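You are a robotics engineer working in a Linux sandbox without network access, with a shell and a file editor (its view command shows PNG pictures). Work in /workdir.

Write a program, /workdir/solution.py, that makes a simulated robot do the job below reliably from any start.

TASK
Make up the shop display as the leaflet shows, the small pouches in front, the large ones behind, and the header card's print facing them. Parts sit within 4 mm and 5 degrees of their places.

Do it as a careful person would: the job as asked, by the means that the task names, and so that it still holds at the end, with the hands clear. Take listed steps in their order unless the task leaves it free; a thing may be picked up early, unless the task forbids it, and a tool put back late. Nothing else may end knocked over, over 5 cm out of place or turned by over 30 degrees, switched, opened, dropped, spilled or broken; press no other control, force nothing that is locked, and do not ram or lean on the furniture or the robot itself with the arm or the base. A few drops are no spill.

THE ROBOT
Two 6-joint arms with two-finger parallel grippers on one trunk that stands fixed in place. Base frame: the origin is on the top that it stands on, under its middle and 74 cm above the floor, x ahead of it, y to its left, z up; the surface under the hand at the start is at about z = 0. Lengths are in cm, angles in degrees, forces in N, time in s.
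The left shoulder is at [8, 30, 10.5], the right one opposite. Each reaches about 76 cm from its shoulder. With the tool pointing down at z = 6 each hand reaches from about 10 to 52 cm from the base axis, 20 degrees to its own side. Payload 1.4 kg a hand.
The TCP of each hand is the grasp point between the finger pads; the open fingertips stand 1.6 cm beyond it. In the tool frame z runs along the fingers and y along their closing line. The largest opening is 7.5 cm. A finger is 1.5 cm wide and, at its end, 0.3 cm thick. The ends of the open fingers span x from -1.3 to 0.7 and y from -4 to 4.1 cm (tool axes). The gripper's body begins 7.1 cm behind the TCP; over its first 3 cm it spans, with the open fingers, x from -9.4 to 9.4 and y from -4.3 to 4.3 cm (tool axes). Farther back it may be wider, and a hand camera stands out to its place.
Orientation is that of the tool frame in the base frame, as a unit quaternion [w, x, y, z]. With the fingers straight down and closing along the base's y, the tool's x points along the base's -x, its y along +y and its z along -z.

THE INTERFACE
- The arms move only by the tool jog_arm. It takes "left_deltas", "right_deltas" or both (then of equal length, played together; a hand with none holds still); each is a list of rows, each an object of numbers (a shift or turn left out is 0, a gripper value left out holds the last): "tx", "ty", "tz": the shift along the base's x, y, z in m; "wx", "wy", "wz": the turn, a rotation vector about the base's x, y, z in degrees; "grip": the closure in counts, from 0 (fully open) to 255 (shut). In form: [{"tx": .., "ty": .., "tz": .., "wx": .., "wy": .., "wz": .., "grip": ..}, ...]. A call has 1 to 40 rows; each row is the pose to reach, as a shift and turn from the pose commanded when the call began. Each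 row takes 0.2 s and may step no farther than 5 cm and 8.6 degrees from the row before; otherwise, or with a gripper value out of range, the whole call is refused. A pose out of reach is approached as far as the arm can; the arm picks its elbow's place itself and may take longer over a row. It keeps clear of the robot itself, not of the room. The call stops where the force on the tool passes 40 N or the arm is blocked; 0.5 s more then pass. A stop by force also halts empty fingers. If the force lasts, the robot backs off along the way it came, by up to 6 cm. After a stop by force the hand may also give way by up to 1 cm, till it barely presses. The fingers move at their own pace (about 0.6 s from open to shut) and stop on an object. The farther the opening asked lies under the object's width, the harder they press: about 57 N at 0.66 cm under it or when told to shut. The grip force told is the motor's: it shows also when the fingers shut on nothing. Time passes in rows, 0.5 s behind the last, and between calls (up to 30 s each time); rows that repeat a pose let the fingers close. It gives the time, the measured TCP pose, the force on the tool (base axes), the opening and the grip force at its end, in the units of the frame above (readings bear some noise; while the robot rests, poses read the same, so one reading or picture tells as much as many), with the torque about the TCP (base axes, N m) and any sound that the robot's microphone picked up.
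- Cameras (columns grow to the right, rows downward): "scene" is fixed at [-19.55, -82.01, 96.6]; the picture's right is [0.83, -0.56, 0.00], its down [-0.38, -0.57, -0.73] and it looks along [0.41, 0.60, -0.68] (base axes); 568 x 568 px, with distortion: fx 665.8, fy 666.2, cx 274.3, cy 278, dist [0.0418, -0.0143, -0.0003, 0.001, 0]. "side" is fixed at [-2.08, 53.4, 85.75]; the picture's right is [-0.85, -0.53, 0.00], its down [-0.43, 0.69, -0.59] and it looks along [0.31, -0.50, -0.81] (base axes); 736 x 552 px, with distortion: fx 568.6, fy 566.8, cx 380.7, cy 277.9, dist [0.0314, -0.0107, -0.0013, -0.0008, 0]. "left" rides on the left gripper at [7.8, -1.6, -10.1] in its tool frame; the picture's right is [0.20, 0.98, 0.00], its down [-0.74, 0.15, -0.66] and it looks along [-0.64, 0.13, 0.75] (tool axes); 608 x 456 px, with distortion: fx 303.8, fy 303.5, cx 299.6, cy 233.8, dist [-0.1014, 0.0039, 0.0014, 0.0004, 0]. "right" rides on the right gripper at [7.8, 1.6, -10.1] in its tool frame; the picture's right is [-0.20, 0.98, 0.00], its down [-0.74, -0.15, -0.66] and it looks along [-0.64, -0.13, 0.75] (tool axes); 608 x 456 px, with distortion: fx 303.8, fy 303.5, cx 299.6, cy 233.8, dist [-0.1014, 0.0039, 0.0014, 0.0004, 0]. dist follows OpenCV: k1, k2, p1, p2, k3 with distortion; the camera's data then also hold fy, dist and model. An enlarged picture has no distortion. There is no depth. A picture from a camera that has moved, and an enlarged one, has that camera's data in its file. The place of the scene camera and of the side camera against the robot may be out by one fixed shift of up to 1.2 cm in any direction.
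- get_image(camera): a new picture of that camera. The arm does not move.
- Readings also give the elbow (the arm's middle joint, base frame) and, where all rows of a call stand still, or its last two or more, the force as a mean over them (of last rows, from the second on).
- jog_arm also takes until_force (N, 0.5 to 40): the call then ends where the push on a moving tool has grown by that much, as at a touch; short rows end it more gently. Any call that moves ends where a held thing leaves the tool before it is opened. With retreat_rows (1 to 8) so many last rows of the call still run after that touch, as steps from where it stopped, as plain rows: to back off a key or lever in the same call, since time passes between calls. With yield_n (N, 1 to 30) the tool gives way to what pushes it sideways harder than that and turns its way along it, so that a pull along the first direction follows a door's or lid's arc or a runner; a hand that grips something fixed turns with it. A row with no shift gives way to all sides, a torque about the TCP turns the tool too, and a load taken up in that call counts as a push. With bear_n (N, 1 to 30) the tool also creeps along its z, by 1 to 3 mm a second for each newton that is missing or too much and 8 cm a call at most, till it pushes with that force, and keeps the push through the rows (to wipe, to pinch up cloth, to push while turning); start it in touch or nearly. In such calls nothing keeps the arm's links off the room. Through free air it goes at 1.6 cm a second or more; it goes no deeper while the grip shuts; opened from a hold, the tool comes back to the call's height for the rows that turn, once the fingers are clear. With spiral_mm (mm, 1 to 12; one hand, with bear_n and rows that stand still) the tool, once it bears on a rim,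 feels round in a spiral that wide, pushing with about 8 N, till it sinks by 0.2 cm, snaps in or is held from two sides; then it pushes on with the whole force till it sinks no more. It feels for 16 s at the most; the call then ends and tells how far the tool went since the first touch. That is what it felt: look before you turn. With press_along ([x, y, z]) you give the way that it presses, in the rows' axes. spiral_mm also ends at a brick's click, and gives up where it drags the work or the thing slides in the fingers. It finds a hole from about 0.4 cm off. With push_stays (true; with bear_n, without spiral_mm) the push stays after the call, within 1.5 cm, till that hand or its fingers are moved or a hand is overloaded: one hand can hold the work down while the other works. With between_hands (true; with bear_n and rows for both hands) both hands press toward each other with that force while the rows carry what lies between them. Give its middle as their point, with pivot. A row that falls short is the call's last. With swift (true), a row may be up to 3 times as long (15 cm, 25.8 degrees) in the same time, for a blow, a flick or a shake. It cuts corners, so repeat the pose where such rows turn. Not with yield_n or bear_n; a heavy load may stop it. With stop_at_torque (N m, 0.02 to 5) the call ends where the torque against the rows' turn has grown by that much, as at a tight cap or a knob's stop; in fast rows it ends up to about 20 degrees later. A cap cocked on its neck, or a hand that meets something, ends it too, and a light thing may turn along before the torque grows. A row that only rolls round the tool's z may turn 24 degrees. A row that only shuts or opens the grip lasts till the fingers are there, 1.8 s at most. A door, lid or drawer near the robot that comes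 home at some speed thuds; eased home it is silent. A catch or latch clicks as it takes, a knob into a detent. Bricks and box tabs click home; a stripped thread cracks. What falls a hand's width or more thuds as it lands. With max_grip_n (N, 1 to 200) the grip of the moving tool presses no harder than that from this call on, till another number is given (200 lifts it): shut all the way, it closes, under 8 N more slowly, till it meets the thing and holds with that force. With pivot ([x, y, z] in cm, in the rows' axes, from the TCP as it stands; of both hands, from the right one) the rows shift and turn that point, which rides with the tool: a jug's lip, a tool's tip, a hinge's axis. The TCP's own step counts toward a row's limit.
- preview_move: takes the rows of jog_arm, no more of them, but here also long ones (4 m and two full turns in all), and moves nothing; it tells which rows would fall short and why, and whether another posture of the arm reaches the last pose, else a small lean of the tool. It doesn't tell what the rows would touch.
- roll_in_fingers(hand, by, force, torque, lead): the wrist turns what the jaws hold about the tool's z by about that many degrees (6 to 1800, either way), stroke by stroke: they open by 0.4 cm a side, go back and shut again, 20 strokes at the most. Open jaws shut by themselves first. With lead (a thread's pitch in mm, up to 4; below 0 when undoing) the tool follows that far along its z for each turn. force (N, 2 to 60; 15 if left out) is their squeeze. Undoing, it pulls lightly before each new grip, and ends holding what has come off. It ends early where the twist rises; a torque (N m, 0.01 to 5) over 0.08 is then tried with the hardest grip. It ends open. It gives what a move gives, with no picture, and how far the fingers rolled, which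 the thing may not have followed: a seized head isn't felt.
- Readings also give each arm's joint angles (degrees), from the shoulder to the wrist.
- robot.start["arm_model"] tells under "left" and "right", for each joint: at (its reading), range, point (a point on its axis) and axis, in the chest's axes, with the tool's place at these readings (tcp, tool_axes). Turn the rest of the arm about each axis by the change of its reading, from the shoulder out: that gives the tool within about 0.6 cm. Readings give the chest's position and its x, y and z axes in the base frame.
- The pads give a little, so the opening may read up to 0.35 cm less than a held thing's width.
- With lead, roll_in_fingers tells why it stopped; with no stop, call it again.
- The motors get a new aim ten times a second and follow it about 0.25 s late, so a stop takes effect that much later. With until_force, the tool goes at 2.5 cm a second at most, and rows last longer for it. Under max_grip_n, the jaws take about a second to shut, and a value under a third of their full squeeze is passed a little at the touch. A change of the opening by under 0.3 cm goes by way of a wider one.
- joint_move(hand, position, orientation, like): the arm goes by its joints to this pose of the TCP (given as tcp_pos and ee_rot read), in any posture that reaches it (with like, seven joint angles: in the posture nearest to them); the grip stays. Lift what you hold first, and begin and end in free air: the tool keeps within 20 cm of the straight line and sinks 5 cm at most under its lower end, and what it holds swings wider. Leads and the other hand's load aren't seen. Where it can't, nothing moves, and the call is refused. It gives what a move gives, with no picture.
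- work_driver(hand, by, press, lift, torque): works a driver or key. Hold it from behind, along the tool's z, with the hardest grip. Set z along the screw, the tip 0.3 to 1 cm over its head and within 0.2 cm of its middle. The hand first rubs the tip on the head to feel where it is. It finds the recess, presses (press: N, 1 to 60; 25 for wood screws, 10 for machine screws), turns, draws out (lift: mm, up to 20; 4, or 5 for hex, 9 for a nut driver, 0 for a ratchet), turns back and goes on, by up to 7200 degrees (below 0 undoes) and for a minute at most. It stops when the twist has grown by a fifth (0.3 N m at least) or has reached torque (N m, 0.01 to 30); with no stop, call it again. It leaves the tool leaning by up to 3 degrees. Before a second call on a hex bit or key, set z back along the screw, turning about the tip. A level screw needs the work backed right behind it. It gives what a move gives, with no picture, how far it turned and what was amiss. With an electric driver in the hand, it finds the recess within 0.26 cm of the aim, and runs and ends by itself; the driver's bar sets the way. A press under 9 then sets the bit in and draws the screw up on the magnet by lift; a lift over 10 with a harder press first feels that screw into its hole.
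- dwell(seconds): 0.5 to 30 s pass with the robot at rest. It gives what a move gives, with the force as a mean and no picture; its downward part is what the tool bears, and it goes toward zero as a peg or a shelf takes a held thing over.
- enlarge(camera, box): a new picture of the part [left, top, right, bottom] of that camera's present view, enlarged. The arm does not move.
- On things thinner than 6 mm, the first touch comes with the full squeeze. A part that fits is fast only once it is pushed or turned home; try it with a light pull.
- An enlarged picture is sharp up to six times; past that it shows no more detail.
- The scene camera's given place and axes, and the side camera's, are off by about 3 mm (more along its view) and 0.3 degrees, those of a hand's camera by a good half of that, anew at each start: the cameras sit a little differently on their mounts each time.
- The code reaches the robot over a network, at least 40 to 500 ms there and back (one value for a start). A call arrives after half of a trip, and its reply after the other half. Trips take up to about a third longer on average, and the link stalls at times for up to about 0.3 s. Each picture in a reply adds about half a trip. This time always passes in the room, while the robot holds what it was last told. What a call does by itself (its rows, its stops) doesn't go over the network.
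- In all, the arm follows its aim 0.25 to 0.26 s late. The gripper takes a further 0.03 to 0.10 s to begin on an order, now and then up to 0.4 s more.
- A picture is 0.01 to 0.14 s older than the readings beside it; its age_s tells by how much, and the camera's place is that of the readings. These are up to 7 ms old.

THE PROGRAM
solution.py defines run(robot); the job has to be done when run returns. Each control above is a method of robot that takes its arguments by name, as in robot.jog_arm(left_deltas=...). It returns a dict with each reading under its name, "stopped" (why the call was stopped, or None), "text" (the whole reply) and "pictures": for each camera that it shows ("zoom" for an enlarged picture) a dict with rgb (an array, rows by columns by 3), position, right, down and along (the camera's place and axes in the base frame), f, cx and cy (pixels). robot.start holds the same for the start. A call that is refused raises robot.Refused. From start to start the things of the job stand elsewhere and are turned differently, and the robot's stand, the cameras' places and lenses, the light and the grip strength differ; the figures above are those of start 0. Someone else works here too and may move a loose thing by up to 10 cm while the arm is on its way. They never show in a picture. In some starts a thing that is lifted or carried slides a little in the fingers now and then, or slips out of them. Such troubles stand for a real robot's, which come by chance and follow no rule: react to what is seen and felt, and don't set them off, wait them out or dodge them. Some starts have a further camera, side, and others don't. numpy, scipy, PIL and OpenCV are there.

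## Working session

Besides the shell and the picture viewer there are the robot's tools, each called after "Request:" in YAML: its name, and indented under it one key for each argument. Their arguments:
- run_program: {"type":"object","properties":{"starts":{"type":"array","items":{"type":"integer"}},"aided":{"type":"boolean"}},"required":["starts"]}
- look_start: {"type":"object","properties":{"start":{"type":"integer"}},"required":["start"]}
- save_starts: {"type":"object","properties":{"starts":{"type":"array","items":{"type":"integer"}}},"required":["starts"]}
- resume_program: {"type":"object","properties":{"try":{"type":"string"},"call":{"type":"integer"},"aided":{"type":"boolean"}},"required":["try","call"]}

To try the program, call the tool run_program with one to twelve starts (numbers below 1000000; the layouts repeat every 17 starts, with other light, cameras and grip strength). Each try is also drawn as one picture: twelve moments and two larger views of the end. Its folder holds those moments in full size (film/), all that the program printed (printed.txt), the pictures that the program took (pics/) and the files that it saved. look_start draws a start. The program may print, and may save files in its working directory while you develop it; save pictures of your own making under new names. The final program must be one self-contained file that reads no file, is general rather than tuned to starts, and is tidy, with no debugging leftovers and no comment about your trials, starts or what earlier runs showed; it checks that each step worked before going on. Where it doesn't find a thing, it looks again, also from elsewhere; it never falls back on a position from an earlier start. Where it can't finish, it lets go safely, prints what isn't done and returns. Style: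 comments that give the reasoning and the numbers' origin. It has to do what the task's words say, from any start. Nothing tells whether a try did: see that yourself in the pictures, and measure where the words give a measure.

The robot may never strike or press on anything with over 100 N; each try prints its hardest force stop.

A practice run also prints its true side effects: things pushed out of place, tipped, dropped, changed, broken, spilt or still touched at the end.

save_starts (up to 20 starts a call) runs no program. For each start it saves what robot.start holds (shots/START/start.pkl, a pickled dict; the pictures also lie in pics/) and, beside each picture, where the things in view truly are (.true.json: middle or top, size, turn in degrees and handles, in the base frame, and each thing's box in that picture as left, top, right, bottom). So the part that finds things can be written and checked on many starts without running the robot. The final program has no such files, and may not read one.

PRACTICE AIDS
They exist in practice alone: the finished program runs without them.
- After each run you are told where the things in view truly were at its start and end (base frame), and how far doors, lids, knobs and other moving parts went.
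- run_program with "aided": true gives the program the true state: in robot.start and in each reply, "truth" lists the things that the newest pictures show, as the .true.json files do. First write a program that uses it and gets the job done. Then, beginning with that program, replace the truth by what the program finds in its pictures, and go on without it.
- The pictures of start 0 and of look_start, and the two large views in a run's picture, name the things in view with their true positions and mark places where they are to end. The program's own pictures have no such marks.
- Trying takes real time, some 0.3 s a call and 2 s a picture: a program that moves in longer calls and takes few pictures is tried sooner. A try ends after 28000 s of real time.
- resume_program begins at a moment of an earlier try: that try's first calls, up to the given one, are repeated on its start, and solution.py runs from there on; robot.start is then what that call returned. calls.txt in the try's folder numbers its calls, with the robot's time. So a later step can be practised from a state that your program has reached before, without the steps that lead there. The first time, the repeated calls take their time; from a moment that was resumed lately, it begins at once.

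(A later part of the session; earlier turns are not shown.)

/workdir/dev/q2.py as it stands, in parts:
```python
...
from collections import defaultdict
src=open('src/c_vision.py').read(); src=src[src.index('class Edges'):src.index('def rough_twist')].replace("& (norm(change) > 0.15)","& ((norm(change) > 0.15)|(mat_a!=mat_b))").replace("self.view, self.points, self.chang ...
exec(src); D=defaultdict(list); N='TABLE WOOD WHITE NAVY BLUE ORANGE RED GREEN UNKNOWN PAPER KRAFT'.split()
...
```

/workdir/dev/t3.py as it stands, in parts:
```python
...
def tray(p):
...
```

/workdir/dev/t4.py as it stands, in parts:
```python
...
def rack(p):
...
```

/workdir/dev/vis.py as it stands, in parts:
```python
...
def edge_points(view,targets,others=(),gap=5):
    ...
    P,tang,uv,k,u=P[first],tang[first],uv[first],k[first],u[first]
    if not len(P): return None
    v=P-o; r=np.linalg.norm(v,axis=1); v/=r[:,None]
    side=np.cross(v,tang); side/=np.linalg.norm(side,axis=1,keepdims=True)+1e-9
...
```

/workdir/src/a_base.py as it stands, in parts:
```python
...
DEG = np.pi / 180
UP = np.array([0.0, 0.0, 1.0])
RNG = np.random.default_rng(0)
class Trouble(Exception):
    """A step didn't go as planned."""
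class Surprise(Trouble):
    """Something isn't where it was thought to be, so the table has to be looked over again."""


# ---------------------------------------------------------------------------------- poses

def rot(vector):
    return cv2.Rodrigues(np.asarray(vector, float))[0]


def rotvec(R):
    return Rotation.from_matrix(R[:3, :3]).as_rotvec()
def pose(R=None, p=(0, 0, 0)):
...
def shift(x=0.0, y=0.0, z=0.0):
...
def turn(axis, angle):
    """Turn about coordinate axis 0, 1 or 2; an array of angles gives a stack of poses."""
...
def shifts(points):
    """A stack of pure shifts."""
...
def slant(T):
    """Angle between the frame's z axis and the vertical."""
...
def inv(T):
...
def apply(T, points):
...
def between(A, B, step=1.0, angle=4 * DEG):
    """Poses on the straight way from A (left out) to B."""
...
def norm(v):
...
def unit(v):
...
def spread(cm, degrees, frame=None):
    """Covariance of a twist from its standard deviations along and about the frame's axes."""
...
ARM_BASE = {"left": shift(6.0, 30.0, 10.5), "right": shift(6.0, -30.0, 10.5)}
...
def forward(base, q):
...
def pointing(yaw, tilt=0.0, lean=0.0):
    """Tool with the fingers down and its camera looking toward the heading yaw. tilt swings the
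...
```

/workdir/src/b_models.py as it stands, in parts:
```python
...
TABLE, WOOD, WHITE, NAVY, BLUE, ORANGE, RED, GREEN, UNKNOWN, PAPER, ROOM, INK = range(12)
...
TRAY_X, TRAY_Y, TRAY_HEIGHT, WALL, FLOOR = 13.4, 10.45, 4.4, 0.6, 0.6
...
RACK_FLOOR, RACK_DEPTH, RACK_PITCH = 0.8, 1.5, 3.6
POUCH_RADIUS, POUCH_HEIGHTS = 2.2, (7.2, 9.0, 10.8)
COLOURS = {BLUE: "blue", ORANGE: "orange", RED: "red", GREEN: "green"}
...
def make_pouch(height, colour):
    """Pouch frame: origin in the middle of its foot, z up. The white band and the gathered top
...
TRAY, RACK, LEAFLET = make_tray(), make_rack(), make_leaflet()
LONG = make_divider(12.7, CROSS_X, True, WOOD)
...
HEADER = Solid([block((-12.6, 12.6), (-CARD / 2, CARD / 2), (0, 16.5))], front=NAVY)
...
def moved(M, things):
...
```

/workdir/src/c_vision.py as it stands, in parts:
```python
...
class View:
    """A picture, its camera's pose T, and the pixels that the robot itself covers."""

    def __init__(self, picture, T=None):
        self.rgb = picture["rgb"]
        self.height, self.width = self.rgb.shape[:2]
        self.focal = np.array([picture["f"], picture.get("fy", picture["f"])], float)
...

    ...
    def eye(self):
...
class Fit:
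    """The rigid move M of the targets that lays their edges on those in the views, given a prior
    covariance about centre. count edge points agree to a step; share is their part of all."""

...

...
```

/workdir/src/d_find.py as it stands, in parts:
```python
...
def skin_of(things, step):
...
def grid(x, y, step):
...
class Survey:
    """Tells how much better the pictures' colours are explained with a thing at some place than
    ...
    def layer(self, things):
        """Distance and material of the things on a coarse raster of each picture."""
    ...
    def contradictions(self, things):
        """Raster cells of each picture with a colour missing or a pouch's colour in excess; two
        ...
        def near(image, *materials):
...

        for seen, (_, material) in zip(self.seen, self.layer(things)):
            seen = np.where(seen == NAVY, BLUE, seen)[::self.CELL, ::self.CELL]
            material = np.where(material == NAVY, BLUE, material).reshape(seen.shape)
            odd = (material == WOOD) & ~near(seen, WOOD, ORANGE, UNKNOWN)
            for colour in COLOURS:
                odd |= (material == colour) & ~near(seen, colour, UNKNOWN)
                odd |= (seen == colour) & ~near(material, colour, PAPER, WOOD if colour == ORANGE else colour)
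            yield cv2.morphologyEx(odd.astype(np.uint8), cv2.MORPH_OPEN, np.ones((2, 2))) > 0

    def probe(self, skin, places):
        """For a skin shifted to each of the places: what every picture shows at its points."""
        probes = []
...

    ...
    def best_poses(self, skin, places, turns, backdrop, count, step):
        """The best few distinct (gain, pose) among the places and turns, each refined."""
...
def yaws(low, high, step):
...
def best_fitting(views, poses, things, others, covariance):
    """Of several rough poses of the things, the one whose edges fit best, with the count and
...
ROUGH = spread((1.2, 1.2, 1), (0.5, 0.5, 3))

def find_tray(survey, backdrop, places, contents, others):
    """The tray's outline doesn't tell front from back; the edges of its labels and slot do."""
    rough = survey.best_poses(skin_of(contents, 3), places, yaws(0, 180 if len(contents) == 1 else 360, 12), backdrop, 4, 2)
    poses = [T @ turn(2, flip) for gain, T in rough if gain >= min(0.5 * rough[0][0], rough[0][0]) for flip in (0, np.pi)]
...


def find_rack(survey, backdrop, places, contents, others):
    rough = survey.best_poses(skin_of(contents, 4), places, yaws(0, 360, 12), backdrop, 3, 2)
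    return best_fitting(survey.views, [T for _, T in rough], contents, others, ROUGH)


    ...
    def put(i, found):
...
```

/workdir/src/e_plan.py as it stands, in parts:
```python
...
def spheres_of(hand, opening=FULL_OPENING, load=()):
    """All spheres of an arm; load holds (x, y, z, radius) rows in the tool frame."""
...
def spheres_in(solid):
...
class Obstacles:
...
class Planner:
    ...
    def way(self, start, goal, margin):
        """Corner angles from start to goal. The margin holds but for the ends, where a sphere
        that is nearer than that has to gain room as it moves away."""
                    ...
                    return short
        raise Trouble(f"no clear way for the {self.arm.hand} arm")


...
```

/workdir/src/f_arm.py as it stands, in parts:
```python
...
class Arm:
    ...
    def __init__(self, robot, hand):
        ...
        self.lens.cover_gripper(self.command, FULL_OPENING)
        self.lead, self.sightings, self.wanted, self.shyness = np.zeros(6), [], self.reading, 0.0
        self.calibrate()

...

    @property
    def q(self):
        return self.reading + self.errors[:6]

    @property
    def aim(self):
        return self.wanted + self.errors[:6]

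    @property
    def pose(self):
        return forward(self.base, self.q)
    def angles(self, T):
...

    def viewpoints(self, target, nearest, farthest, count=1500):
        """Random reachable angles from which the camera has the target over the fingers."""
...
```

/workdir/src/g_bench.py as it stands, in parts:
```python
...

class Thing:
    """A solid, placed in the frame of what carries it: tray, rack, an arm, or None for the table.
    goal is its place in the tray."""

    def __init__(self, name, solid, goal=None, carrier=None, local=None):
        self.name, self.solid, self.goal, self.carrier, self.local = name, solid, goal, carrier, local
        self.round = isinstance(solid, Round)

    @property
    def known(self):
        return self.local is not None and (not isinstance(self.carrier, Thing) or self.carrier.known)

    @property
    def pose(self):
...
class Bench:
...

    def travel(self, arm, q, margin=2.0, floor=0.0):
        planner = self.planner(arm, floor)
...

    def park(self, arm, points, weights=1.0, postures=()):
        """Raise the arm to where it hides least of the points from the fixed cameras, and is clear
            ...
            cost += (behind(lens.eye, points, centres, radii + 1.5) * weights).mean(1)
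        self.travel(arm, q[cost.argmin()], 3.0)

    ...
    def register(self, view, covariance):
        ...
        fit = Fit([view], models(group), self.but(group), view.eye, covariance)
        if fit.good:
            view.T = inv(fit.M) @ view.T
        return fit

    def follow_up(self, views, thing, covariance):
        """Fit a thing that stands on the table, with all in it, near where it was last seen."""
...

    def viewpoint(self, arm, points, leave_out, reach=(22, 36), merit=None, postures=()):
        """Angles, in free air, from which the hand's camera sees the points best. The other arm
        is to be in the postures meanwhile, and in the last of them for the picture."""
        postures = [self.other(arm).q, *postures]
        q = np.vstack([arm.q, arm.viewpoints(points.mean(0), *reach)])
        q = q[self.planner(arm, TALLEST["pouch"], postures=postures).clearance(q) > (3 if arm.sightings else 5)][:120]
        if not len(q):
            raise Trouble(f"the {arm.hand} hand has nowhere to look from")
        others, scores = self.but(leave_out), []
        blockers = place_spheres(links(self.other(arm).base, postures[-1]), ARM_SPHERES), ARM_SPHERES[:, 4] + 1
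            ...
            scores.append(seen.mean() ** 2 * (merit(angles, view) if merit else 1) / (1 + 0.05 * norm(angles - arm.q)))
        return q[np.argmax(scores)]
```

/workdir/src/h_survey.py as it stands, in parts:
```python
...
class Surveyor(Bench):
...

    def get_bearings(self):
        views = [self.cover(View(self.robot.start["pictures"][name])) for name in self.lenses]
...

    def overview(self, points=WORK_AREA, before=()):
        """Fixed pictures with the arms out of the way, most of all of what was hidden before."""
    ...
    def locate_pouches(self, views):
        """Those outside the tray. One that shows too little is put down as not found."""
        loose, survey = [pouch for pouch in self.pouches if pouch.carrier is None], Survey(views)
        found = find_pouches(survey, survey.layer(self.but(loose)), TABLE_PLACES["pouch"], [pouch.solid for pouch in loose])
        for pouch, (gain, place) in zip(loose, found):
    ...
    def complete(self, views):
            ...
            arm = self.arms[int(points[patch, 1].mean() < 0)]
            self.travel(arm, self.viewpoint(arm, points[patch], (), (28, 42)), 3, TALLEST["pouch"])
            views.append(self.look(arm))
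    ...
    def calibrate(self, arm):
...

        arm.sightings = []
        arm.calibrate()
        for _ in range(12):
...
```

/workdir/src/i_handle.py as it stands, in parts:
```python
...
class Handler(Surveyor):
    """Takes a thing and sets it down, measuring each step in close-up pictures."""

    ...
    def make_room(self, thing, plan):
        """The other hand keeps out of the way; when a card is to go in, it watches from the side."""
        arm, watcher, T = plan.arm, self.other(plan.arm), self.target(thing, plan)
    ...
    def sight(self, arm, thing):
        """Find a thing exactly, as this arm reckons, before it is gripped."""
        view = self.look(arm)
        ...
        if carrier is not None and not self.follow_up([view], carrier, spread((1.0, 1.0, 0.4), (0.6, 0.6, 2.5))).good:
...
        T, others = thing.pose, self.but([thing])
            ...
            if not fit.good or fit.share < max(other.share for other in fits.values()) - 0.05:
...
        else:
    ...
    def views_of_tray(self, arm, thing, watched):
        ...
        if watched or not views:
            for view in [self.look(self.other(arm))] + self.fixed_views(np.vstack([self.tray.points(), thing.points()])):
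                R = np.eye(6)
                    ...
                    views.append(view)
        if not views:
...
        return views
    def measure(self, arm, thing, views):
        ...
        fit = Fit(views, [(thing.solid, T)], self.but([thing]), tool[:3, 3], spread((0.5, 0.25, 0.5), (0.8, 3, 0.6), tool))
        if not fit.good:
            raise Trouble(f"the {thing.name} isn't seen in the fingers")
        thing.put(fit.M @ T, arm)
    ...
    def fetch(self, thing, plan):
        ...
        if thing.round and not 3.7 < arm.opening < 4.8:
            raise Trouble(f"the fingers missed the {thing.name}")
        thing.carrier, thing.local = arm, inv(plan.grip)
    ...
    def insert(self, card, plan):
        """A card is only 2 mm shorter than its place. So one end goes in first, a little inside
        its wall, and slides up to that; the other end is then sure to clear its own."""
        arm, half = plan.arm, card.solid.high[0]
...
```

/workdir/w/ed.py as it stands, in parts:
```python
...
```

View /workdir/w/o0.png

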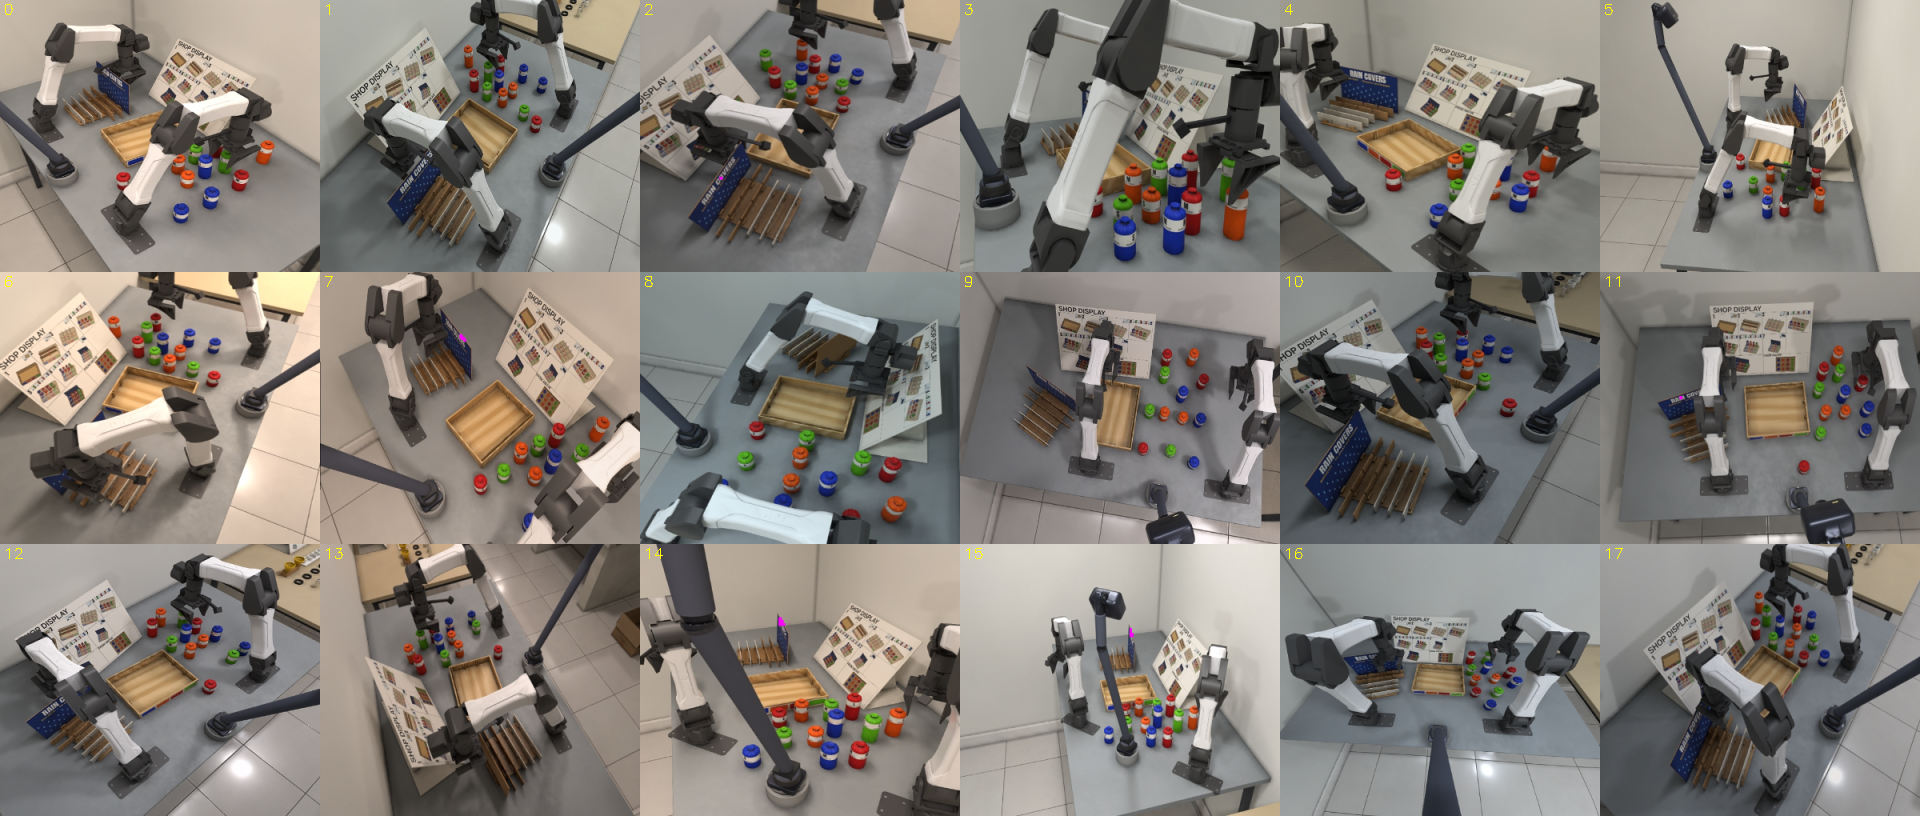

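```bash
cd /workdir; python - <<'EOF'
exec(open('/workdir/w/ed.py').read())
cut('d_find.py','''        for seen, (_, material) in zip(self.seen, self.layer(things)):''','''    def probe(self''','''        for seen, (_, material) in zip(self.seen, self.layer(things)):
            seen = seen[::self.CELL, ::self.CELL]
            material = material.reshape(seen.shape)
            odd = (material == WOOD) & ~near(seen, WOOD, ORANGE, UNKNOWN)
            for colour in COLOURS:
                alike = {BLUE: NAVY, ORANGE: WOOD}.get(colour, colour)
                odd |= (material == colour) & ~near(seen, colour, alike, UNKNOWN)
                odd |= (seen == colour) & ~near(material, colour, alike, PAPER)
            yield cv2.morphologyEx(odd.astype(np.uint8), cv2.MORPH_OPEN, np.ones((2, 2))) > 0

''')
sub('d_find.py','''def find_tray(survey, backdrop, places, contents, others):
    """The tray's outline doesn't tell front from back; the edges of its labels and slot do."""
''','''def find_tray(survey, backdrop, places, contents, others):
    """The tray's outline doesn't tell front from back; the edges of its labels and slot do."""
''')
sub('d_find.py','''def find_rack(survey, backdrop, places, contents, others):
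    rough = survey.best_poses(skin_of(contents, 4), places, yaws(0, 360, 12), backdrop, 3, 2)
    return best_fitting(survey.views, [T for _, T in rough], contents, others, ROUGH)''','''def find_rack(survey, backdrop, places, contents, others, guesses):
    rough = survey.best_poses(skin_of(contents, 4), places, yaws(0, 360, 12), backdrop, 3, 2)
    return best_fitting(survey.views, guesses + [T for _, T in rough], contents, others, ROUGH)''')

sub('c_vision.py','''    def __init__(self, picture, T=None):
        self.rgb = picture["rgb"]
''','''    def __init__(self, picture, T=None):
        self.rgb, self.lens = picture["rgb"], None
''')
sub('c_vision.py','''covariance about centre. count edge points agree to a step; share is their part of all."""''','''covariance about centre. count edge points agree to a step; share is their part of all, and
    worst their part of those that tell the level direction which fits least."""''')
cut('c_vision.py','''    @property
    def good(self):''',None,'''    @property
    def good(self):
        """Fits that hold have shares of 0.55 to 0.95, those that miss mostly under 0.45."""
        return self.share > 0.5 and self.count > 20

    @property
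    def firm(self):
        """A box that has slid along its sides still fits half of its edges."""
        return self.good and self.worst > 0.45
''')

# bench
cut('g_bench.py','class Thing:','''    @property
    def known''','''class Thing:
    """A solid, placed in the frame of what carries it: tray, rack, an arm, or None for the table.
    goal is its place in the tray, and origin the carrier and place that it was last taken from."""

    def __init__(self, name, solid, goal=None, carrier=None, local=None):
        self.name, self.solid, self.goal, self.carrier, self.local = name, solid, goal, carrier, local
        self.round, self.origin, self.failures = isinstance(solid, Round), None, 0

    @property
    def held(self):
        return isinstance(self.carrier, Arm)

''')
cut('g_bench.py','''    def travel(self''','''    def park(''','''    def travel(self, arm, goals, margin=2.0, floor=0.0):
        """Go to the first of the goal angles to which there is a way."""
        planner = self.planner(arm, floor)
        for q, share in itertools.product(goals[:3], (1, 0.55)):
            corners = planner.way(arm.q, q, margin * share)
            if corners:
                arm.lead = np.zeros(6)
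                return arm.follow(corners)
        raise Trouble(f"no clear way for the {arm.hand} arm")

''')
sub('e_plan.py','''        raise Trouble(f"no clear way for the {self.arm.hand} arm")
''','''        return None
''')
sub('e_plan.py','''"""Corner angles from start to goal. The margin''','''"""Corner angles from start to goal, or None. The margin''')
sub('g_bench.py','self.travel(arm, q[cost.argmin()], 3.0)','self.travel(arm, q[cost.argsort()], 3.0)')
sub('g_bench.py','''        if fit.good:
            view.T = inv(fit.M) @ view.T''','''        if fit.firm:
            view.T = inv(fit.M) @ view.T''')
sub('g_bench.py','''        if fit.good:
            thing.put(fit.M @ T)
        return fit''','''        if fit.firm:
            thing.put(fit.M @ T)
        return fit''')
sub('g_bench.py','''    def viewpoint(self, arm, points, leave_out, reach=(22, 36), merit=None, postures=()):
        """Angles, in free air, from which the hand's camera sees the points best. The other arm''','''    def viewpoints(self, arm, points, leave_out, reach=(22, 36), merit=None, postures=()):
        """Angles, in free air, from which the hand's camera sees the points, best first. The other arm''')
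sub('g_bench.py','''        if not len(q):
            raise Trouble(f"the {arm.hand} hand has nowhere to look from")
''','')
sub('g_bench.py','return q[np.argmax(scores)]','return q[np.argsort(scores)[::-1]]')
sub('f_arm.py','def viewpoints(self, target','def looking_at(self, target')
sub('g_bench.py','arm.viewpoints(points.mean(0)','arm.looking_at(points.mean(0)')

# survey
cut('h_survey.py','''    def get_bearings(self):''','''    def overview(''','''    def get_ready(self):
        self.locate_leaflet([self.cover(View(self.robot.start["pictures"][name])) for name in self.lenses])
        # A hand may start right beside things, so it first goes straight up.
        for arm in self.arms:
            arm.follow(arm.column(arm.pose, 26 - arm.pose[2, 3]), 2.0)

    def survey(self):
        """Find everything that isn't in a hand."""
        views = self.overview()
        self.locate_leaflet(views)
        self.locate_tray(views)
        self.locate_rack(views)
        self.locate_pouches(views)
        # What contradicts the models now is the room's or the light's doing, and no news later.
        for view, odd in zip(views, Survey(views).contradictions(self.but(()))):
            view.lens.clutter = cv2.dilate(odd.astype(np.uint8), np.ones((3, 3))) > 0
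        for arm in self.arms:
            if not arm.calibrated:
                self.calibrate(arm)
        self.complete(views)

    def glance(self):
        """Has anything been moved? A pouch that has, by 4 cm, gives 20 to 400 cells."""
        views = self.fixed_views()
        if sum((odd & ~view.lens.clutter).sum() for view, odd in zip(views, Survey(views).contradictions(self.but(())))) > 18:
            raise Surprise("something has been moved")

''')
sub('h_survey.py','''        if not fit.good:
            raise Trouble("the tray can't be found")''','''        if not fit.good:
            raise Surprise("the tray can't be found")''')
sub('h_survey.py','''contents, others)
        self.rack.local''','''contents, others, [self.rack.pose] if self.rack.known else [])
        self.rack.local''')
sub('h_survey.py','''        loose, survey = [pouch for pouch in self.pouches if pouch.carrier is None], Survey(views)
''','''        loose, survey = [pouch for pouch in self.pouches if pouch.carrier is None], Survey(views)
''')
sub('h_survey.py','self.travel(arm, self.viewpoint(arm, points[patch]','self.travel(arm, self.viewpoints(arm, points[patch]')
cut('h_survey.py','''        arm.sightings = []
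''',None,'''        arm.sightings, front = [], 0
        arm.calibrate()
        for _ in range(12):
            goals = self.viewpoints(arm, apply(self.tray.pose, RIM), [self.tray], merit=news)
            self.travel(arm, goals, 3 if arm.sightings else 4.5, TALLEST["pouch"])
            view = self.look(arm)
            J = arm.sensitivity(arm.reading)
            self.register(view, 2.5 * J @ arm.doubt @ J.T + 4 * arm.REST)
            fit = self.register(view, 9 * arm.REST)
            if fit.firm:
                arm.sightings.append((arm.reading, view.T, fit.information))
                arm.calibrate()
                # From this near, the slot and the labels tell front from back beyond doubt.
                back = Fit([view], [(TRAY, self.tray.pose @ turn(2, np.pi))], self.but([self.tray]), view.eye, arm.REST, False)
                front += fit.share - back.share
            if len(arm.sightings) == 6:
                if front < 0:
                    self.tray.put(self.tray.pose @ turn(2, np.pi))
                self.park(arm, WORK_AREA)
                self.glance()
                arm.calibrated = True
                return
        raise Surprise(f"the {arm.hand} hand's camera doesn't find the tray")
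''')
sub('f_arm.py','''        self.lead, self.sightings, self.wanted, self.shyness = np.zeros(6), [], self.reading, 0.0
''','''        self.lead, self.wanted, self.shyness = np.zeros(6), self.reading, 0.0
        self.sightings, self.calibrated = [], False
''')
EOF
cat > src/i_choose.py <<'EOF'
# ------------------------------------------------------------- choosing grips and hands

# grip: the tool in the thing's frame. before, after: the thing's bearing (yaw, lean) where it is
# taken and where it is left; after is None if it has to change hands first. place: a spot on the
# table, or None for its goal.
Plan = namedtuple("Plan", "cost arm grip before after place")
DEPTH = TRAY_HEIGHT - FLOOR


def grips_of(thing):
    """Ways to hold it, and what speaks against each: a long lever and a slanting tool."""
    top = thing.solid.high[2]
    if thing.round:
        # The pads then lie on the band, where the pouch is a plain cylinder.
        rows = [(0, top - 2.0, 0, tilt) for tilt in (-10, *range(0, 73, 8))]
    elif thing.solid is HEADER:
        rows = itertools.product((-11.2, -10, -8.5, -7, -5, -2.5, 0, 2.5, 5, 7, 8.5, 10, 11.2),
                                 (5, 7, 9, 10.5, 12, 13.5, 15), (0, 180), range(-100, 101, 10))
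    else:
        # Between the slots, and 2.2 cm deep.
        rows = itertools.product((-9.5, -3.2, 3.2, 9.5) if thing.solid is LONG else (-6.2, -0.8, 0, 0.8, 6.2),
                                 [top - 0.6], (0, 180), range(-24, 49, 8))
    x, z, yaw, tilt = np.array(list(rows), float).T
    grips = shifts(np.c_[x, 0 * x, z]) @ pointing(yaw * DEG, tilt * DEG)
    costs = (tilt / (70 if thing.solid is HEADER else 25)) ** 2 + (x / 9) ** 2
    if not thing.round:
        # The card has to stay a centimetre before the gripper's body and the camera's bracket.
        local = np.array([apply(inv(grip), spheres_in(thing.solid)[:, :3]) for grip in grips])
        x, z = local[..., 0], local[..., 2]
        costs[((z < -5) & (x > -11) & (x < 2) | (z < -8.2) & (x > -11) & (x < 11.5)).any(1)] = np.inf
    return grips[np.isfinite(costs)], costs[np.isfinite(costs)]


def bearings(thing, taking):
    """A pouch may face any way and a divider either way. Cards may lean a little, which helps
    the wrist and gets the gripper's body past the header."""
    if thing.round:
        return np.array([(yaw, 0) for yaw in range(0, 360, 15)]) * DEG
    return np.array(list(itertools.product((0,) if taking or thing.solid is HEADER else (0, 180), (0, -3, 3, -9, 9)))) * DEG


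def upright(thing):
    return thing.pose @ turn(0, -np.arcsin(thing.local[2, 1]))


def depth_at(thing, taking):
    """How deep it sits where it is taken or left."""
    return RACK_DEPTH if taking and not thing.placed else DEPTH


def posed(thing, T, taking, bearing, height):
    """The thing at T, turned to its bearing and raised. A slot has 1 mm of play, so a card can
    lean the more, the less of it is in; it is left standing upright."""
    most = 0.1 / max(depth_at(thing, taking) - height, 0.5) * (1 if taking else np.clip(height - 0.5, 0, 1))
    return shift(z=height) @ T @ turn(2, bearing[..., 0]) @ turn(0, np.clip(bearing[..., 1], -most, most))


def backing(arm, thing, tools):
    """The tool poses from which the open hand comes to these, and to which it goes back. They
    tilt outward where the wrist can't do otherwise."""
    if thing.solid is HEADER or thing.held and thing.carrier is not arm:
        backed = tools @ shift(z=-8)
    else:
        # Over a pouch the fingertips are then higher than any other pouch.
        height = np.maximum(13.3 - tools[..., 2, 3], 4.8) if thing.round else np.full(tools.shape[:-2], 5.5)
        backed = shifts(height[..., None] * UP) @ tools
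    flat = backed.reshape(-1, 4, 4)
    step = Rotation.from_rotvec(5 * DEG * np.cross(unit((flat[:, :3, 3] - arm.base[:3, 3]) * (1, 1, 0)), UP)).as_matrix()
    for _ in range(5):
        short = arm.angles(flat)[:, 3] > arm.limits[3, 1] - 5 * DEG
        flat[short, :3, :3] = step[short] @ flat[short, :3, :3]
    return flat.reshape(backed.shape)


def gape(thing, taking):
    """The fingers' opening round it: wide for finding it, narrow among others in the tray."""
    wide, narrow = (6.8, 5.8) if thing.round else (4.5, 2.6) if thing.solid is HEADER else (2.2, 1.5)
    return wide if taking and not thing.placed else narrow


def hands_apart(hand, grips, other_hand, other_grip):
    """The gap between two hands that hold one card, for each of the first hand's grips."""
    a, b = (spheres[spheres[:, 0] == 6, 1:] for spheres in (spheres_of(hand, 4.5), spheres_of(other_hand, 4.5)))
    centres = apply(other_grip, b[:, :3])
    return np.array([(norm(apply(grip, a[:, None, :3]) - centres) - a[:, None, 3] - b[:, 3]).min() for grip in grips])


class Chooser(Surveyor):
    """Works out which hand takes a thing, and how, so that it can also set it down."""

    def source(self, thing, plan, height=0.0):
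        return posed(thing, upright(thing), True, plan.before, height)

    def target(self, thing, plan, height=0.0):
        return posed(thing, self.tray.pose @ thing.goal if plan.place is None else plan.place, False, plan.after, height)

    def rate(self, arm, thing, T, grips, taking):
        """For each grip on the thing at T, its least cost from near obstacles and joint limits,
        and the bearing that gives it. After failures, chance has a say, so that others get tried."""
        choices, depth = bearings(thing, taking), depth_at(thing, taking)
        low, middle, high = (posed(thing, T, taking, choices, height)[:, None] @ grips for height in (0, depth / 2, depth + 1))
        q = arm.angles(np.stack([low, middle, high, backing(arm, thing, low)]))
        room, costs = arm.room(q).min(0), np.full(low.shape[:2], np.inf)
        within = room > 2.5 * DEG
        if within.any():
            planner = Planner(arm, spheres_of(arm.hand, gape(thing, taking)), self.obstacles(arm, [thing], postures=[]))
            clearance = np.min([planner.clearance(part[within]) for part in (q[0], q[2], q[3], (q[0] + q[3]) / 2)], 0)
            costs[within] = (np.where(clearance > 0.1, 1.5 * np.maximum(1.5 - clearance, 0) ** 2, np.inf)
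                             + np.maximum(1.5 - room[within] / (8 * DEG), 0) ** 2)
        costs += (choices[:, 1, None] / (9 * DEG)) ** 2 + RNG.uniform(0, max(thing.failures - 1, 0), costs.shape)
        return costs.min(0), choices[costs.argmin(0)]

    def takings(self, arm, thing, T):
        """Grips, their costs and the bearings for taking it from T."""
        grips, costs = grips_of(thing)
        cost, before = self.rate(arm, thing, T, grips, True)
        return grips, costs + cost, before

    def best_plan(self, arm, thing, takings, place=None):
        grips, costs, before = takings
        cost, after = self.rate(arm, thing, self.tray.pose @ thing.goal if place is None else place, grips, False)
        best = (costs + cost).argmin()
        return Plan(costs[best] + cost[best], arm, grips[best], before[best], after[best], place)

    def plan(self, thing):
        """The best plan to bring it to its goal. A pouch may be set down on the way, for the other
        hand or for another grip, and a card may change hands in the air."""
        if thing.held:
            takings = {thing.carrier: (inv(thing.local)[None], np.zeros(1), np.zeros((1, 2)))}
        else:
            takings = {arm: self.takings(arm, thing, upright(thing)) for arm in self.arms}
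        plans = [self.best_plan(arm, thing, takings[arm]) for arm in takings]
        first = min(takings, key=lambda arm: takings[arm][1].min())
        grips, costs, before = takings[first]
        if not thing.round:
            best = costs.argmin()
            plans.append(Plan(costs[best] + 20, first, grips[best], before[best], None, None))
        elif min(plan.cost for plan in plans) > 3.5:
            for place in self.free_spots(thing, first):
                there = self.best_plan(first, thing, takings[first], place)
                if np.isfinite(there.cost):
                    onward = min(self.best_plan(arm, thing, self.takings(arm, thing, place)).cost for arm in self.arms)
                    plans.append(there._replace(cost=there.cost + min(onward, 20) + 1.5))
        plan = min(plans, key=lambda plan: plan.cost)
        if not np.isfinite(plan.cost):
            raise Trouble(f"no hand can bring the {thing.name} to its place")
        return plan

    def free_spots(self, thing, arm):
        """Spots in good reach of both arms, between things that are known to stand on the table."""
        standing = [other.pose[:2, 3] for other in self.things if other.known] + [base[:2, 3] for base in ARM_BASE.values()]
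        hull, spots = ConvexHull(standing).equations, grid((10, 50), (-36, 36), 2)
        spots = spots[(spots[:, :2] @ hull[:, :2].T + hull[:, 2] < 0).all(1) & (norm(spots - thing.pose[:3, 3]) > 5)]
        room = self.obstacles(arm, [thing], postures=[]).distance(spots + 4.5 * UP)
        reach = np.max([np.abs(norm(spots[:, :2] - base[:2, 3]) - 36) for base in ARM_BASE.values()], 0)
        costs, chosen = np.where(room > 4.2, reach, np.inf), []
        while len(chosen) < 10 and np.isfinite(costs.min()):
            chosen.append(spots[costs.argmin()])
            costs[norm(spots - chosen[-1]) < 5] = np.inf
        return shifts(np.reshape(chosen, (-1, 3)))

    def meeting(self, card):
        """A pose in the air, and a grip, for the other hand to take over a card: a grip with which
        it can put the card in, or else one that leaves room for a better grip of the first hand."""
        giver, taker = card.carrier, self.other(card.carrier)
        grips, costs = grips_of(card)
        onward = {arm: costs + self.rate(arm, card, self.tray.pose @ card.goal, grips, False)[0] for arm in self.arms}
        apart = hands_apart(taker.hand, grips, giver.hand, inv(card.local))
        fallback = costs + 10 + onward[giver].min()
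        fallback[hands_apart(taker.hand, grips, giver.hand, grips[onward[giver].argmin()]) < 4.5] = np.inf
        costs = np.minimum(onward[taker], fallback) + np.where(apart > 3.5, 0.3 * np.maximum(7 - apart, 0), np.inf)
        chosen = [i for i in costs.argsort()[:60] if np.isfinite(costs[i])]
        grips, costs = grips[chosen], costs[chosen]

        count = 3000
        tilts = RNG.normal(size=(2, count)) * 25 * DEG
        poses = (shifts(RNG.uniform((18, -18, 14), (50, 25, 32), (count, 3))) @ turn(2, RNG.uniform(0, 2 * np.pi, count))
                 @ turn(0, tilts[0]) @ turn(1, tilts[1]))
        gives = giver.angles(np.stack([poses @ inv(card.local) @ shift(z=z) for z in (0, -8)], 1))
        usable = giver.room(gives).min(1) > 8 * DEG
        poses, gives = poses[usable], gives[usable]
        takes = taker.angles(np.stack([poses[:, None] @ grips @ shift(z=z) for z in (0, -8)], 2))
        room = np.minimum(taker.room(takes).min(2), giver.room(gives).min(1)[:, None])
        costs = np.where(room > 8 * DEG, costs + 15 * DEG / np.abs(room), np.inf)
        for i, j in zip(*np.unravel_index(costs.argsort(None)[:400], costs.shape)):
            if (np.isfinite(costs[i, j]) and self.planner(giver, TALLEST["pouch"], postures=[]).clearance(gives[i]).min() > 3
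                    and Planner(taker, spheres_of(taker.hand, 4.5), self.obstacles(taker, [card], gives[i])).clearance(takes[i, j]).min() > 1):
                return gives[i, 0], takes[i, j], grips[j]
        raise Trouble(f"the hands can't pass on the {card.name}")
EOF
rm src/i_handle.py src/j_job.py
cat > src/j_handle.py <<'EOF'
# ------------------------------------------------------------------- picking and placing

TIPS = np.array([(0, 0, 1.6), (0, 0, -1.6)])


def in_fingers(thing, opening):
    """The opening reads 4.2 on a pouch, 0.2 on a card and 0 on nothing."""
    return 3.6 < opening < 4.9 if thing.round else 0.08 < opening < 0.55


def foot(thing):
    """The points that go in first: a pouch's middle, a card's two corners."""
    return np.outer([0] if thing.round else [-1, 1], (thing.solid.high[0], 0, 0))


class Handler(Chooser):
    """Takes a thing and sets it down, measuring each step in close-up pictures."""

    # Measuring

    def sight(self, arm, thing):
        """Find a thing exactly, as this arm reckons, before it is gripped."""
        view, carrier = self.look(arm), thing.carrier
        if isinstance(carrier, Thing) and not self.follow_up([view], carrier, spread((1.0, 1.0, 0.4), (0.6, 0.6, 2.5))).firm:
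            raise Surprise(f"the {carrier.name} isn't where it was")
        T, others = thing.pose, self.but([thing])
        if carrier is None:
            T, colour = shift(*T[:2, 3], 0), thing.solid.materials[0]
            fits = {height: Fit([view], [(make_pouch(height, colour), T)], others, T[:3, 3], spread((0.9, 0.9, 0.3), (0.8, 0.8, 0)))
                    for height in POUCH_HEIGHTS}
            fit = fits[thing.solid.high[2]]
            if not fit.good or fit.share < max(other.share for other in fits.values()) - 0.05:
                raise Surprise(f"the {thing.name} isn't where it was")
        else:
            leeway = (0.5, 1.0) if thing.held else (0.2, 0.5) if thing.round else ((0.3, 0.05, 0.05), (1.0, 0.1, 0.2))
            fit = Fit([view], [(thing.solid, T)], others, T[:3, 3], spread(*leeway, T))
        if fit.good:
            thing.put(fit.M @ T, carrier)

    def views_of_tray(self, arm, thing):
        """Pictures whose cameras are all placed by the tray, as this arm reckons it. The hand's
        own camera sees a card edge on, so for a card the other cameras look too."""
        view = self.look(arm)
        views = [view] if self.follow_up([view], self.tray, spread((0.6, 0.6, 0.3), (0.5, 0.5, 1.2))).firm else []
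        if not thing.round or not views:
            for view in [self.look(self.other(arm))] + self.fixed_views(np.vstack([self.tray.points(), thing.points()])):
                R = np.eye(6)
                R[:3, 3:] = np.cross(np.eye(3), view.eye - self.tray.pose[:3, 3]).T
                if self.register(view, R @ spread(0.5, 0.6) @ R.T).firm:
                    views.append(view)
        if not views:
            raise Surprise("the tray isn't where it was")
        return views

    def measure(self, thing, views):
        """Find how the thing lies in the fingers. The pads fix its middle plane, but for the error
        of the camera's mount; within that plane it may be as before, or have slid."""
        arm, level = thing.carrier, thing.local.copy()
        if not in_fingers(thing, arm.opening):
            raise Surprise(f"the {thing.name} has slipped out")
        level[1, :3] = unit(level[1, :3] * (1, 1, 0) if thing.round else level[1, :3] * (0, 1, 0))
        u, _, vt = np.linalg.svd(level[:3, :3] * [[1], [100], [1]])
        T, tool = arm.pose @ pose(u @ vt, level[:3, 3] * (1, 0, 1)), arm.pose
        still, slid = (Fit(views, [(thing.solid, T)], self.but([thing]), tool[:3, 3], spread((cm, 0.08, cm), (0.4, angle, 0.4), tool))
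                       for cm, angle in ((0.2, 0.8), (0.9, 6)))
        fit = slid if slid.share > still.share + 0.04 else still
        if fit.good:
            thing.put(fit.M @ T, arm)
        return fit.good

    def inspect(self, thing, views):
        """Measure how a thing stands in the tray; False if the pictures show that it isn't there."""
        T, others = thing.pose, self.but([thing])
        if thing.round:
            T = self.tray.pose @ shift(*thing.local[:2, 3], FLOOR)
            leeways = ((0.25, 0.25, 0.03), (0.2, 0.2, 0)), (0.7, (8, 8, 0))
        else:
            leeways = ((0.12, 0.04, 0.05), (1.0, 0.1, 0.05)), ((0.2, 0.2, 0.8), (2, 2, 0.5))
        seated, loose = (Fit(views, [(thing.solid, T)], others, T[:3, 3], spread(*leeway, T)) for leeway in leeways)
        fit = loose if loose.share > seated.share + 0.15 else seated
        if fit.good:
            thing.put(fit.M @ T, self.tray)
        return fit.expected < 40 or fit.share > 0.4

    # Gripping

    def close_on(self, arm, thing, tool):
        """From the backed pose to the tool pose, and shut; or else back again."""
        backed = backing(arm, thing, tool)
        try:
            arm.line(backed, between(tool, backed, 1.0)[2], pace=1.5)
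            arm.settle(TIPS, 0.2, 2)
            arm.line(tool)
            arm.settle(TIPS, 0.15, 2)
            arm.grip(0)
            if not in_fingers(thing, arm.opening):
                raise Surprise(f"the fingers missed the {thing.name}")
        except Trouble:
            self.back_off(arm, thing, backed)
            raise

    def back_off(self, arm, thing, backed, taking=True):
        arm.relax()
        arm.grip(gape(thing, taking))
        arm.line(backed, pace=1.5)

    def let_go(self, thing, carrier):
        arm = thing.carrier
        thing.put(thing.pose, carrier)
        self.back_off(arm, thing, backing(arm, thing, arm.pose), False)

    def lift(self, arm):
        """Straight up, as far as the arm can, till fingers and load are higher than any pouch."""
        centres, radii = self.body(arm)
        height = TALLEST["pouch"] + 1 - (centres[:, 2] - radii)[self.spheres(arm)[:, 0] == 6].min()
        if height > 0.5:
            arm.follow(arm.column(forward(arm.base, arm.aim), height), 1.5)

    # Moving things

    def make_room(self, thing, plan):
        """The other hand keeps out of the way; when a card is to go in, it watches from the side."""
        arm, watcher = plan.arm, self.other(plan.arm)
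        poses = [] if thing.held else [self.source(thing, plan)]
        poses += [] if plan.after is None else [self.target(thing, plan), self.target(thing, plan, DEPTH + 0.6)]
        tools = np.array(poses) @ plan.grip
        postures = arm.angles(np.array([*backing(arm, thing, tools[:2]), *tools]))
        postures, T = postures[np.isfinite(postures).all(1)], poses[-1]

        def broadside(_, view):
            return (0.2 + abs(unit(view.eye - T[:3, 3]) @ T[:3, 1])) / norm(view.eye - T[:3, 3])

        if not thing.round and plan.after is not None:
            points = np.vstack([thing.points(T)[::3], apply(self.tray.pose, RIM)])
            with suppress(NoWay):
                return self.travel(watcher, self.viewpoints(watcher, points, self.group(self.tray), (26, 48), broadside, postures), 2.5)
        way = np.vstack([np.linspace(postures[0], postures[1], 4), postures])
        if self.planner(watcher, postures=way).clearance(watcher.q) < 1.5:
            self.park(watcher, thing.points(T), postures=way)

    def fetch(self, thing, plan):
        arm = plan.arm
        arm.grip(gape(thing, True))
        self.travel(arm, [arm.angles(backing(arm, thing, self.source(thing, plan) @ plan.grip))], floor=TALLEST["pouch"])
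        self.glance()
        self.sight(arm, thing)
        tool, lifted = (self.source(thing, plan, height) @ plan.grip for height in (0, depth_at(thing, True) + 1))
        self.close_on(arm, thing, tool)
        thing.origin, thing.carrier, thing.local = (thing.carrier, thing.local), arm, inv(plan.grip)
        arm.line(lifted, pace=0.8)
        self.lift(arm)

    def pass_on(self, card):
        giver, taker = card.carrier, self.other(card.carrier)
        gives, takes, grip = self.meeting(card)
        self.park(taker, WORK_AREA, postures=np.linspace(giver.q, gives, 4))
        self.travel(giver, [gives], floor=TALLEST["pouch"])
        taker.grip(gape(card, True))
        self.travel(taker, [takes[1]], floor=TALLEST["pouch"])
        self.sight(taker, card)
        self.close_on(taker, card, card.pose @ grip)
        card.carrier, card.local = taker, inv(grip)
        self.back_off(giver, card, giver.pose @ shift(z=-8))

    def bring(self, thing, plan):
        """Carry it to 3 cm over the tray's rim; that leaves room in case it has slid down."""
        arm = plan.arm
        column = arm.column(self.target(thing, plan, DEPTH + 1.0) @ inv(thing.local), 6.0, thing.local[:3, 3])
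        self.travel(arm, column[::-2], floor=TALLEST["pouch"])
        arm.follow([arm.aim] + [q for q in column[::-1] if forward(arm.base, q)[2, 3] < arm.pose[2, 3]][:-2], 1.5)

    def lower(self, thing, T, tolerance, tries=3, pace=0.6):
        """Move the held thing to T. Friction leaves it up to 2 mm high; if more, it has met something."""
        arm = thing.carrier
        arm.line(T @ inv(thing.local), pace=pace)
        arm.settle(apply(thing.local, foot(thing)), tolerance, tries)
        if (apply(thing.pose, foot(thing)) - apply(T, foot(thing)))[:, 2].max() > 0.38:
            raise Trouble(f"the {thing.name} doesn't go in")

    def locate_held(self, thing, plan):
        views = self.views_of_tray(plan.arm, thing) if plan.place is None else [self.look(plan.arm)]
        return self.measure(thing, views)

    def stand(self, pouch, plan):
        arm = plan.arm
        if not self.locate_held(pouch, plan):
            raise Trouble(f"the {pouch.name} isn't seen in the fingers")
        self.lower(pouch, self.target(pouch, plan, DEPTH + 0.5), 0.25, pace=1.0)
        self.lower(pouch, self.target(pouch, plan, DEPTH - 0.8), 0.3, 2)
        self.lower(pouch, self.target(pouch, plan, 0.7), 0.3, 2, 1.0)
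        self.locate_held(pouch, plan)
        self.lower(pouch, self.target(pouch, plan, 0.45), 0.1, 4)
        arm.line(shift(z=-0.55) @ forward(arm.base, arm.aim), pace=0.4)
        self.let_go(pouch, self.tray if plan.place is None else None)
        if plan.place is None and not self.inspect(pouch, self.views_of_tray(arm, pouch)):
            raise Surprise(f"the {pouch.name} isn't where it was set down")

    def insert(self, card, plan):
        """A card is only 2 mm shorter than its place. So one end goes in first, a little inside
        its wall, and slides up to that; the other end is then sure to clear its own."""
        arm, half = plan.arm, card.solid.high[0]
        play, extra = 0.2 if card.solid is HEADER else 0.1, 0.08 * (card.failures % 3)

        def at(end, height, inside, rise):
            slope = shift(end * (half + play - inside)) @ turn(1, end * rise / (2 * half)) @ shift(-end * half)
            return self.target(card, plan, height) @ slope

        end = max((-1, 1), key=lambda end: arm.room(arm.angles(at(end, DEPTH + 0.6, 0.28, 1.0) @ inv(card.local))))
        seen = self.locate_held(card, plan)
        self.lower(card, at(end, DEPTH + 0.6, 0.28 + extra, 1.0), 0.12, 4)
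        if not (self.locate_held(card, plan) or seen):
            raise Trouble(f"the {card.name} isn't seen in the fingers")
        self.lower(card, at(end, DEPTH + 0.25, 0.28 + extra, 1.0), 0.12, 4)
        self.lower(card, at(end, DEPTH - 0.6, 0.28 + extra, 1.0), 0.12, 2)
        self.lower(card, at(end, DEPTH - 0.6, -0.12 - extra, 1.0), 0.12, 3)
        self.lower(card, at(end, DEPTH - 1.2, -0.12 - extra, 0.0), 0.12, 2)
        self.lower(card, at(end, 0.8, play, 0.0), 0.15, 2)
        self.locate_held(card, plan)
        self.lower(card, at(end, 0.4, play, 0.0), 0.1, 2)
        arm.line(at(end, -0.35, play, 0.0) @ inv(card.local), pace=0.4)
        if apply(inv(self.tray.pose) @ card.pose, foot(card))[:, 2].max() > FLOOR + 0.35:
            raise Trouble(f"the {card.name} doesn't go home")
        self.let_go(card, self.tray)
        card.local = card.goal @ turn(2, plan.after[0])

    def move(self, thing):
        """One stage of its way to its goal."""
        plan = self.plan(thing)
        if not thing.held or plan.after is not None:
            self.make_room(thing, plan)
        if not thing.held:
            self.fetch(thing, plan)
        if plan.after is None:
            return self.pass_on(thing)
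        self.bring(thing, plan)
        return (self.stand if thing.round else self.insert)(thing, plan)
EOF
cat > src/k_job.py <<'EOF'
# --------------------------------------------------------------------------------- the job

def offset(thing):
    """How far its middle is from its place in the tray, or infinity if it leans by over 3.5 degrees."""
    if not thing.placed or slant(thing.local) > 3.5 * DEG:
        return np.inf
    middle = UP * thing.solid.high[2] / 2
    return norm(apply(thing.local, middle) - apply(thing.goal, middle))


class Worker(Handler):
    """Goes through the leaflet's steps, and gets over what goes wrong on the way."""

    def __init__(self, robot):
        super().__init__(robot)
        self.order = self.cards[3:5] + self.cards[:3] + self.pouches + self.cards[5:]
        self.doubtful = True

    def persist(self, step, thing=None, tries=8):
        """Do a step; after any trouble get clear, look things over if need be, and try again."""
        for attempt in range(tries):
            try:
                if attempt:
                    self.get_clear()
                if self.doubtful:
                    self.survey()
                    self.doubtful = False
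                return step()
            except Trouble as trouble:
                print(f"{trouble}; trying again" if attempt < tries - 1 else trouble)
                self.doubtful |= isinstance(trouble, Surprise) or attempt % 3 == 2
                if thing:
                    thing.failures += 1
        raise GiveUp

    def get_clear(self):
        for thing in self.order:
            if thing.held and not in_fingers(thing, thing.carrier.opening):
                (thing.carrier, thing.local), self.doubtful = thing.origin, True
        for arm in self.arms:
            arm.relax()
            self.lift(arm)

    def place(self, thing, tolerance):
        """Till it is in its place. The pictures are good to a millimetre, so that much is kept in
        hand of the 4 mm; after two more tries a little less will do."""
        def step():
            for stage in range(6):
                if offset(thing) < max(tolerance, 0.32 * (stage > 2)):
                    return
                if not thing.known:
                    raise Surprise(f"the {thing.name} can't be found")
                self.move(thing)
            raise Trouble(f"the {thing.name} doesn't get to its place")

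        self.persist(step, thing)

    def check(self):
        """Measure all that is in the tray, from both hands and the fixed cameras."""
        points, views = np.vstack([thing.points() for thing in self.group(self.tray)]), []
        for arm in self.arms:
            self.park(self.other(arm), points)
            self.travel(arm, self.viewpoints(arm, points, self.group(self.tray), (24, 34), lambda _, view: 0.1 - view.T[2, 2]),
                        floor=TALLEST["pouch"])
            views.append(self.look(arm))
        self.park(self.arms[1], points)
        self.glance()
        views = [view for view in views + self.fixed_views(points) if self.register_near(view).firm]
        if not views:
            raise Surprise("the tray isn't where it was")
        for thing in self.group(self.tray)[1:]:
            if not self.inspect(thing, views):
                raise Surprise(f"the {thing.name} isn't where it was set down")

    def work(self):
        self.get_ready()
        # The header would be in the way of putting a pouch right, so there is a check before it too.
        for steps in (self.order[:-1], self.order):
            for tolerance in (0.25, 0.32, 0.32):
                due = [thing for thing in steps if offset(thing) >= (0.32 if thing.placed else tolerance)]
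                if not due:
                    break
                for thing in due:
                    self.place(thing, tolerance)
                self.persist(self.check, tries=3)

    def let_go_safely(self):
        """What is still in a hand goes back down where it came from."""
        with suppress(Trouble):
            self.get_clear()
        for thing in self.order:
            if thing.held:
                arm, (carrier, local) = thing.carrier, thing.origin
                T = local if carrier is None else carrier.pose @ local
                turned = T @ turn(2, np.arange(0, 360, 15 if thing.round else 180) * DEG) @ inv(thing.local)
                tool = turned[arm.room(arm.angles(turned)).argmax()]
                with suppress(Trouble):
                    self.travel(arm, arm.column(tool, 6.0)[:2:-1])
                    arm.line(tool, pace=0.5)
                with suppress(Trouble):
                    self.let_go(thing, carrier)
        for arm in self.arms:
            with suppress(Trouble):
                self.park(arm, WORK_AREA)


def run(robot):
    worker = Worker(robot)
    with suppress(GiveUp, Trouble):
        worker.work()
    undone = [thing.name for thing in worker.order if offset(thing) > 0.4]
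    if undone:
        worker.let_go_safely()
        print("Not done:", ", ".join(undone))
    else:
        print("The display is made up.")
EOF
python - <<'EOF'
exec(open('/workdir/w/ed.py').read())
sub('a_base.py','''looked over again."""
''','''looked over again."""


class NoWay(Trouble):
    """No clear way was found for an arm; it hasn't moved."""


class GiveUp(Exception):
    """Trying again hasn't helped."""
''')
sub('g_bench.py','raise Trouble(f"no clear way','raise NoWay(f"no clear way')
sub('g_bench.py','''    @property
    def known(self):''','''    @property
    def placed(self):
        return isinstance(self.carrier, Thing) and self.carrier.solid is TRAY

    @property
    def known(self):''')
sub('g_bench.py','''    def follow_up(self''','''    def register_near(self, view):
        """The same for a camera that is out by only some millimetres at the tray."""
        R = np.eye(6)
        R[:3, 3:] = np.cross(np.eye(3), view.eye - self.tray.pose[:3, 3]).T
        return self.register(view, R @ spread(0.5, 0.6) @ R.T)

    def follow_up(self''')
cut('j_handle.py','''            for view in [self.look(self.other(arm))]''','''        if not views:
            raise''','''            more = [self.look(self.other(arm))] + self.fixed_views(np.vstack([self.tray.points(), thing.points()]))
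            views += [view for view in more if self.register_near(view).firm]
''')
EOF
```

```text
(no output)
```

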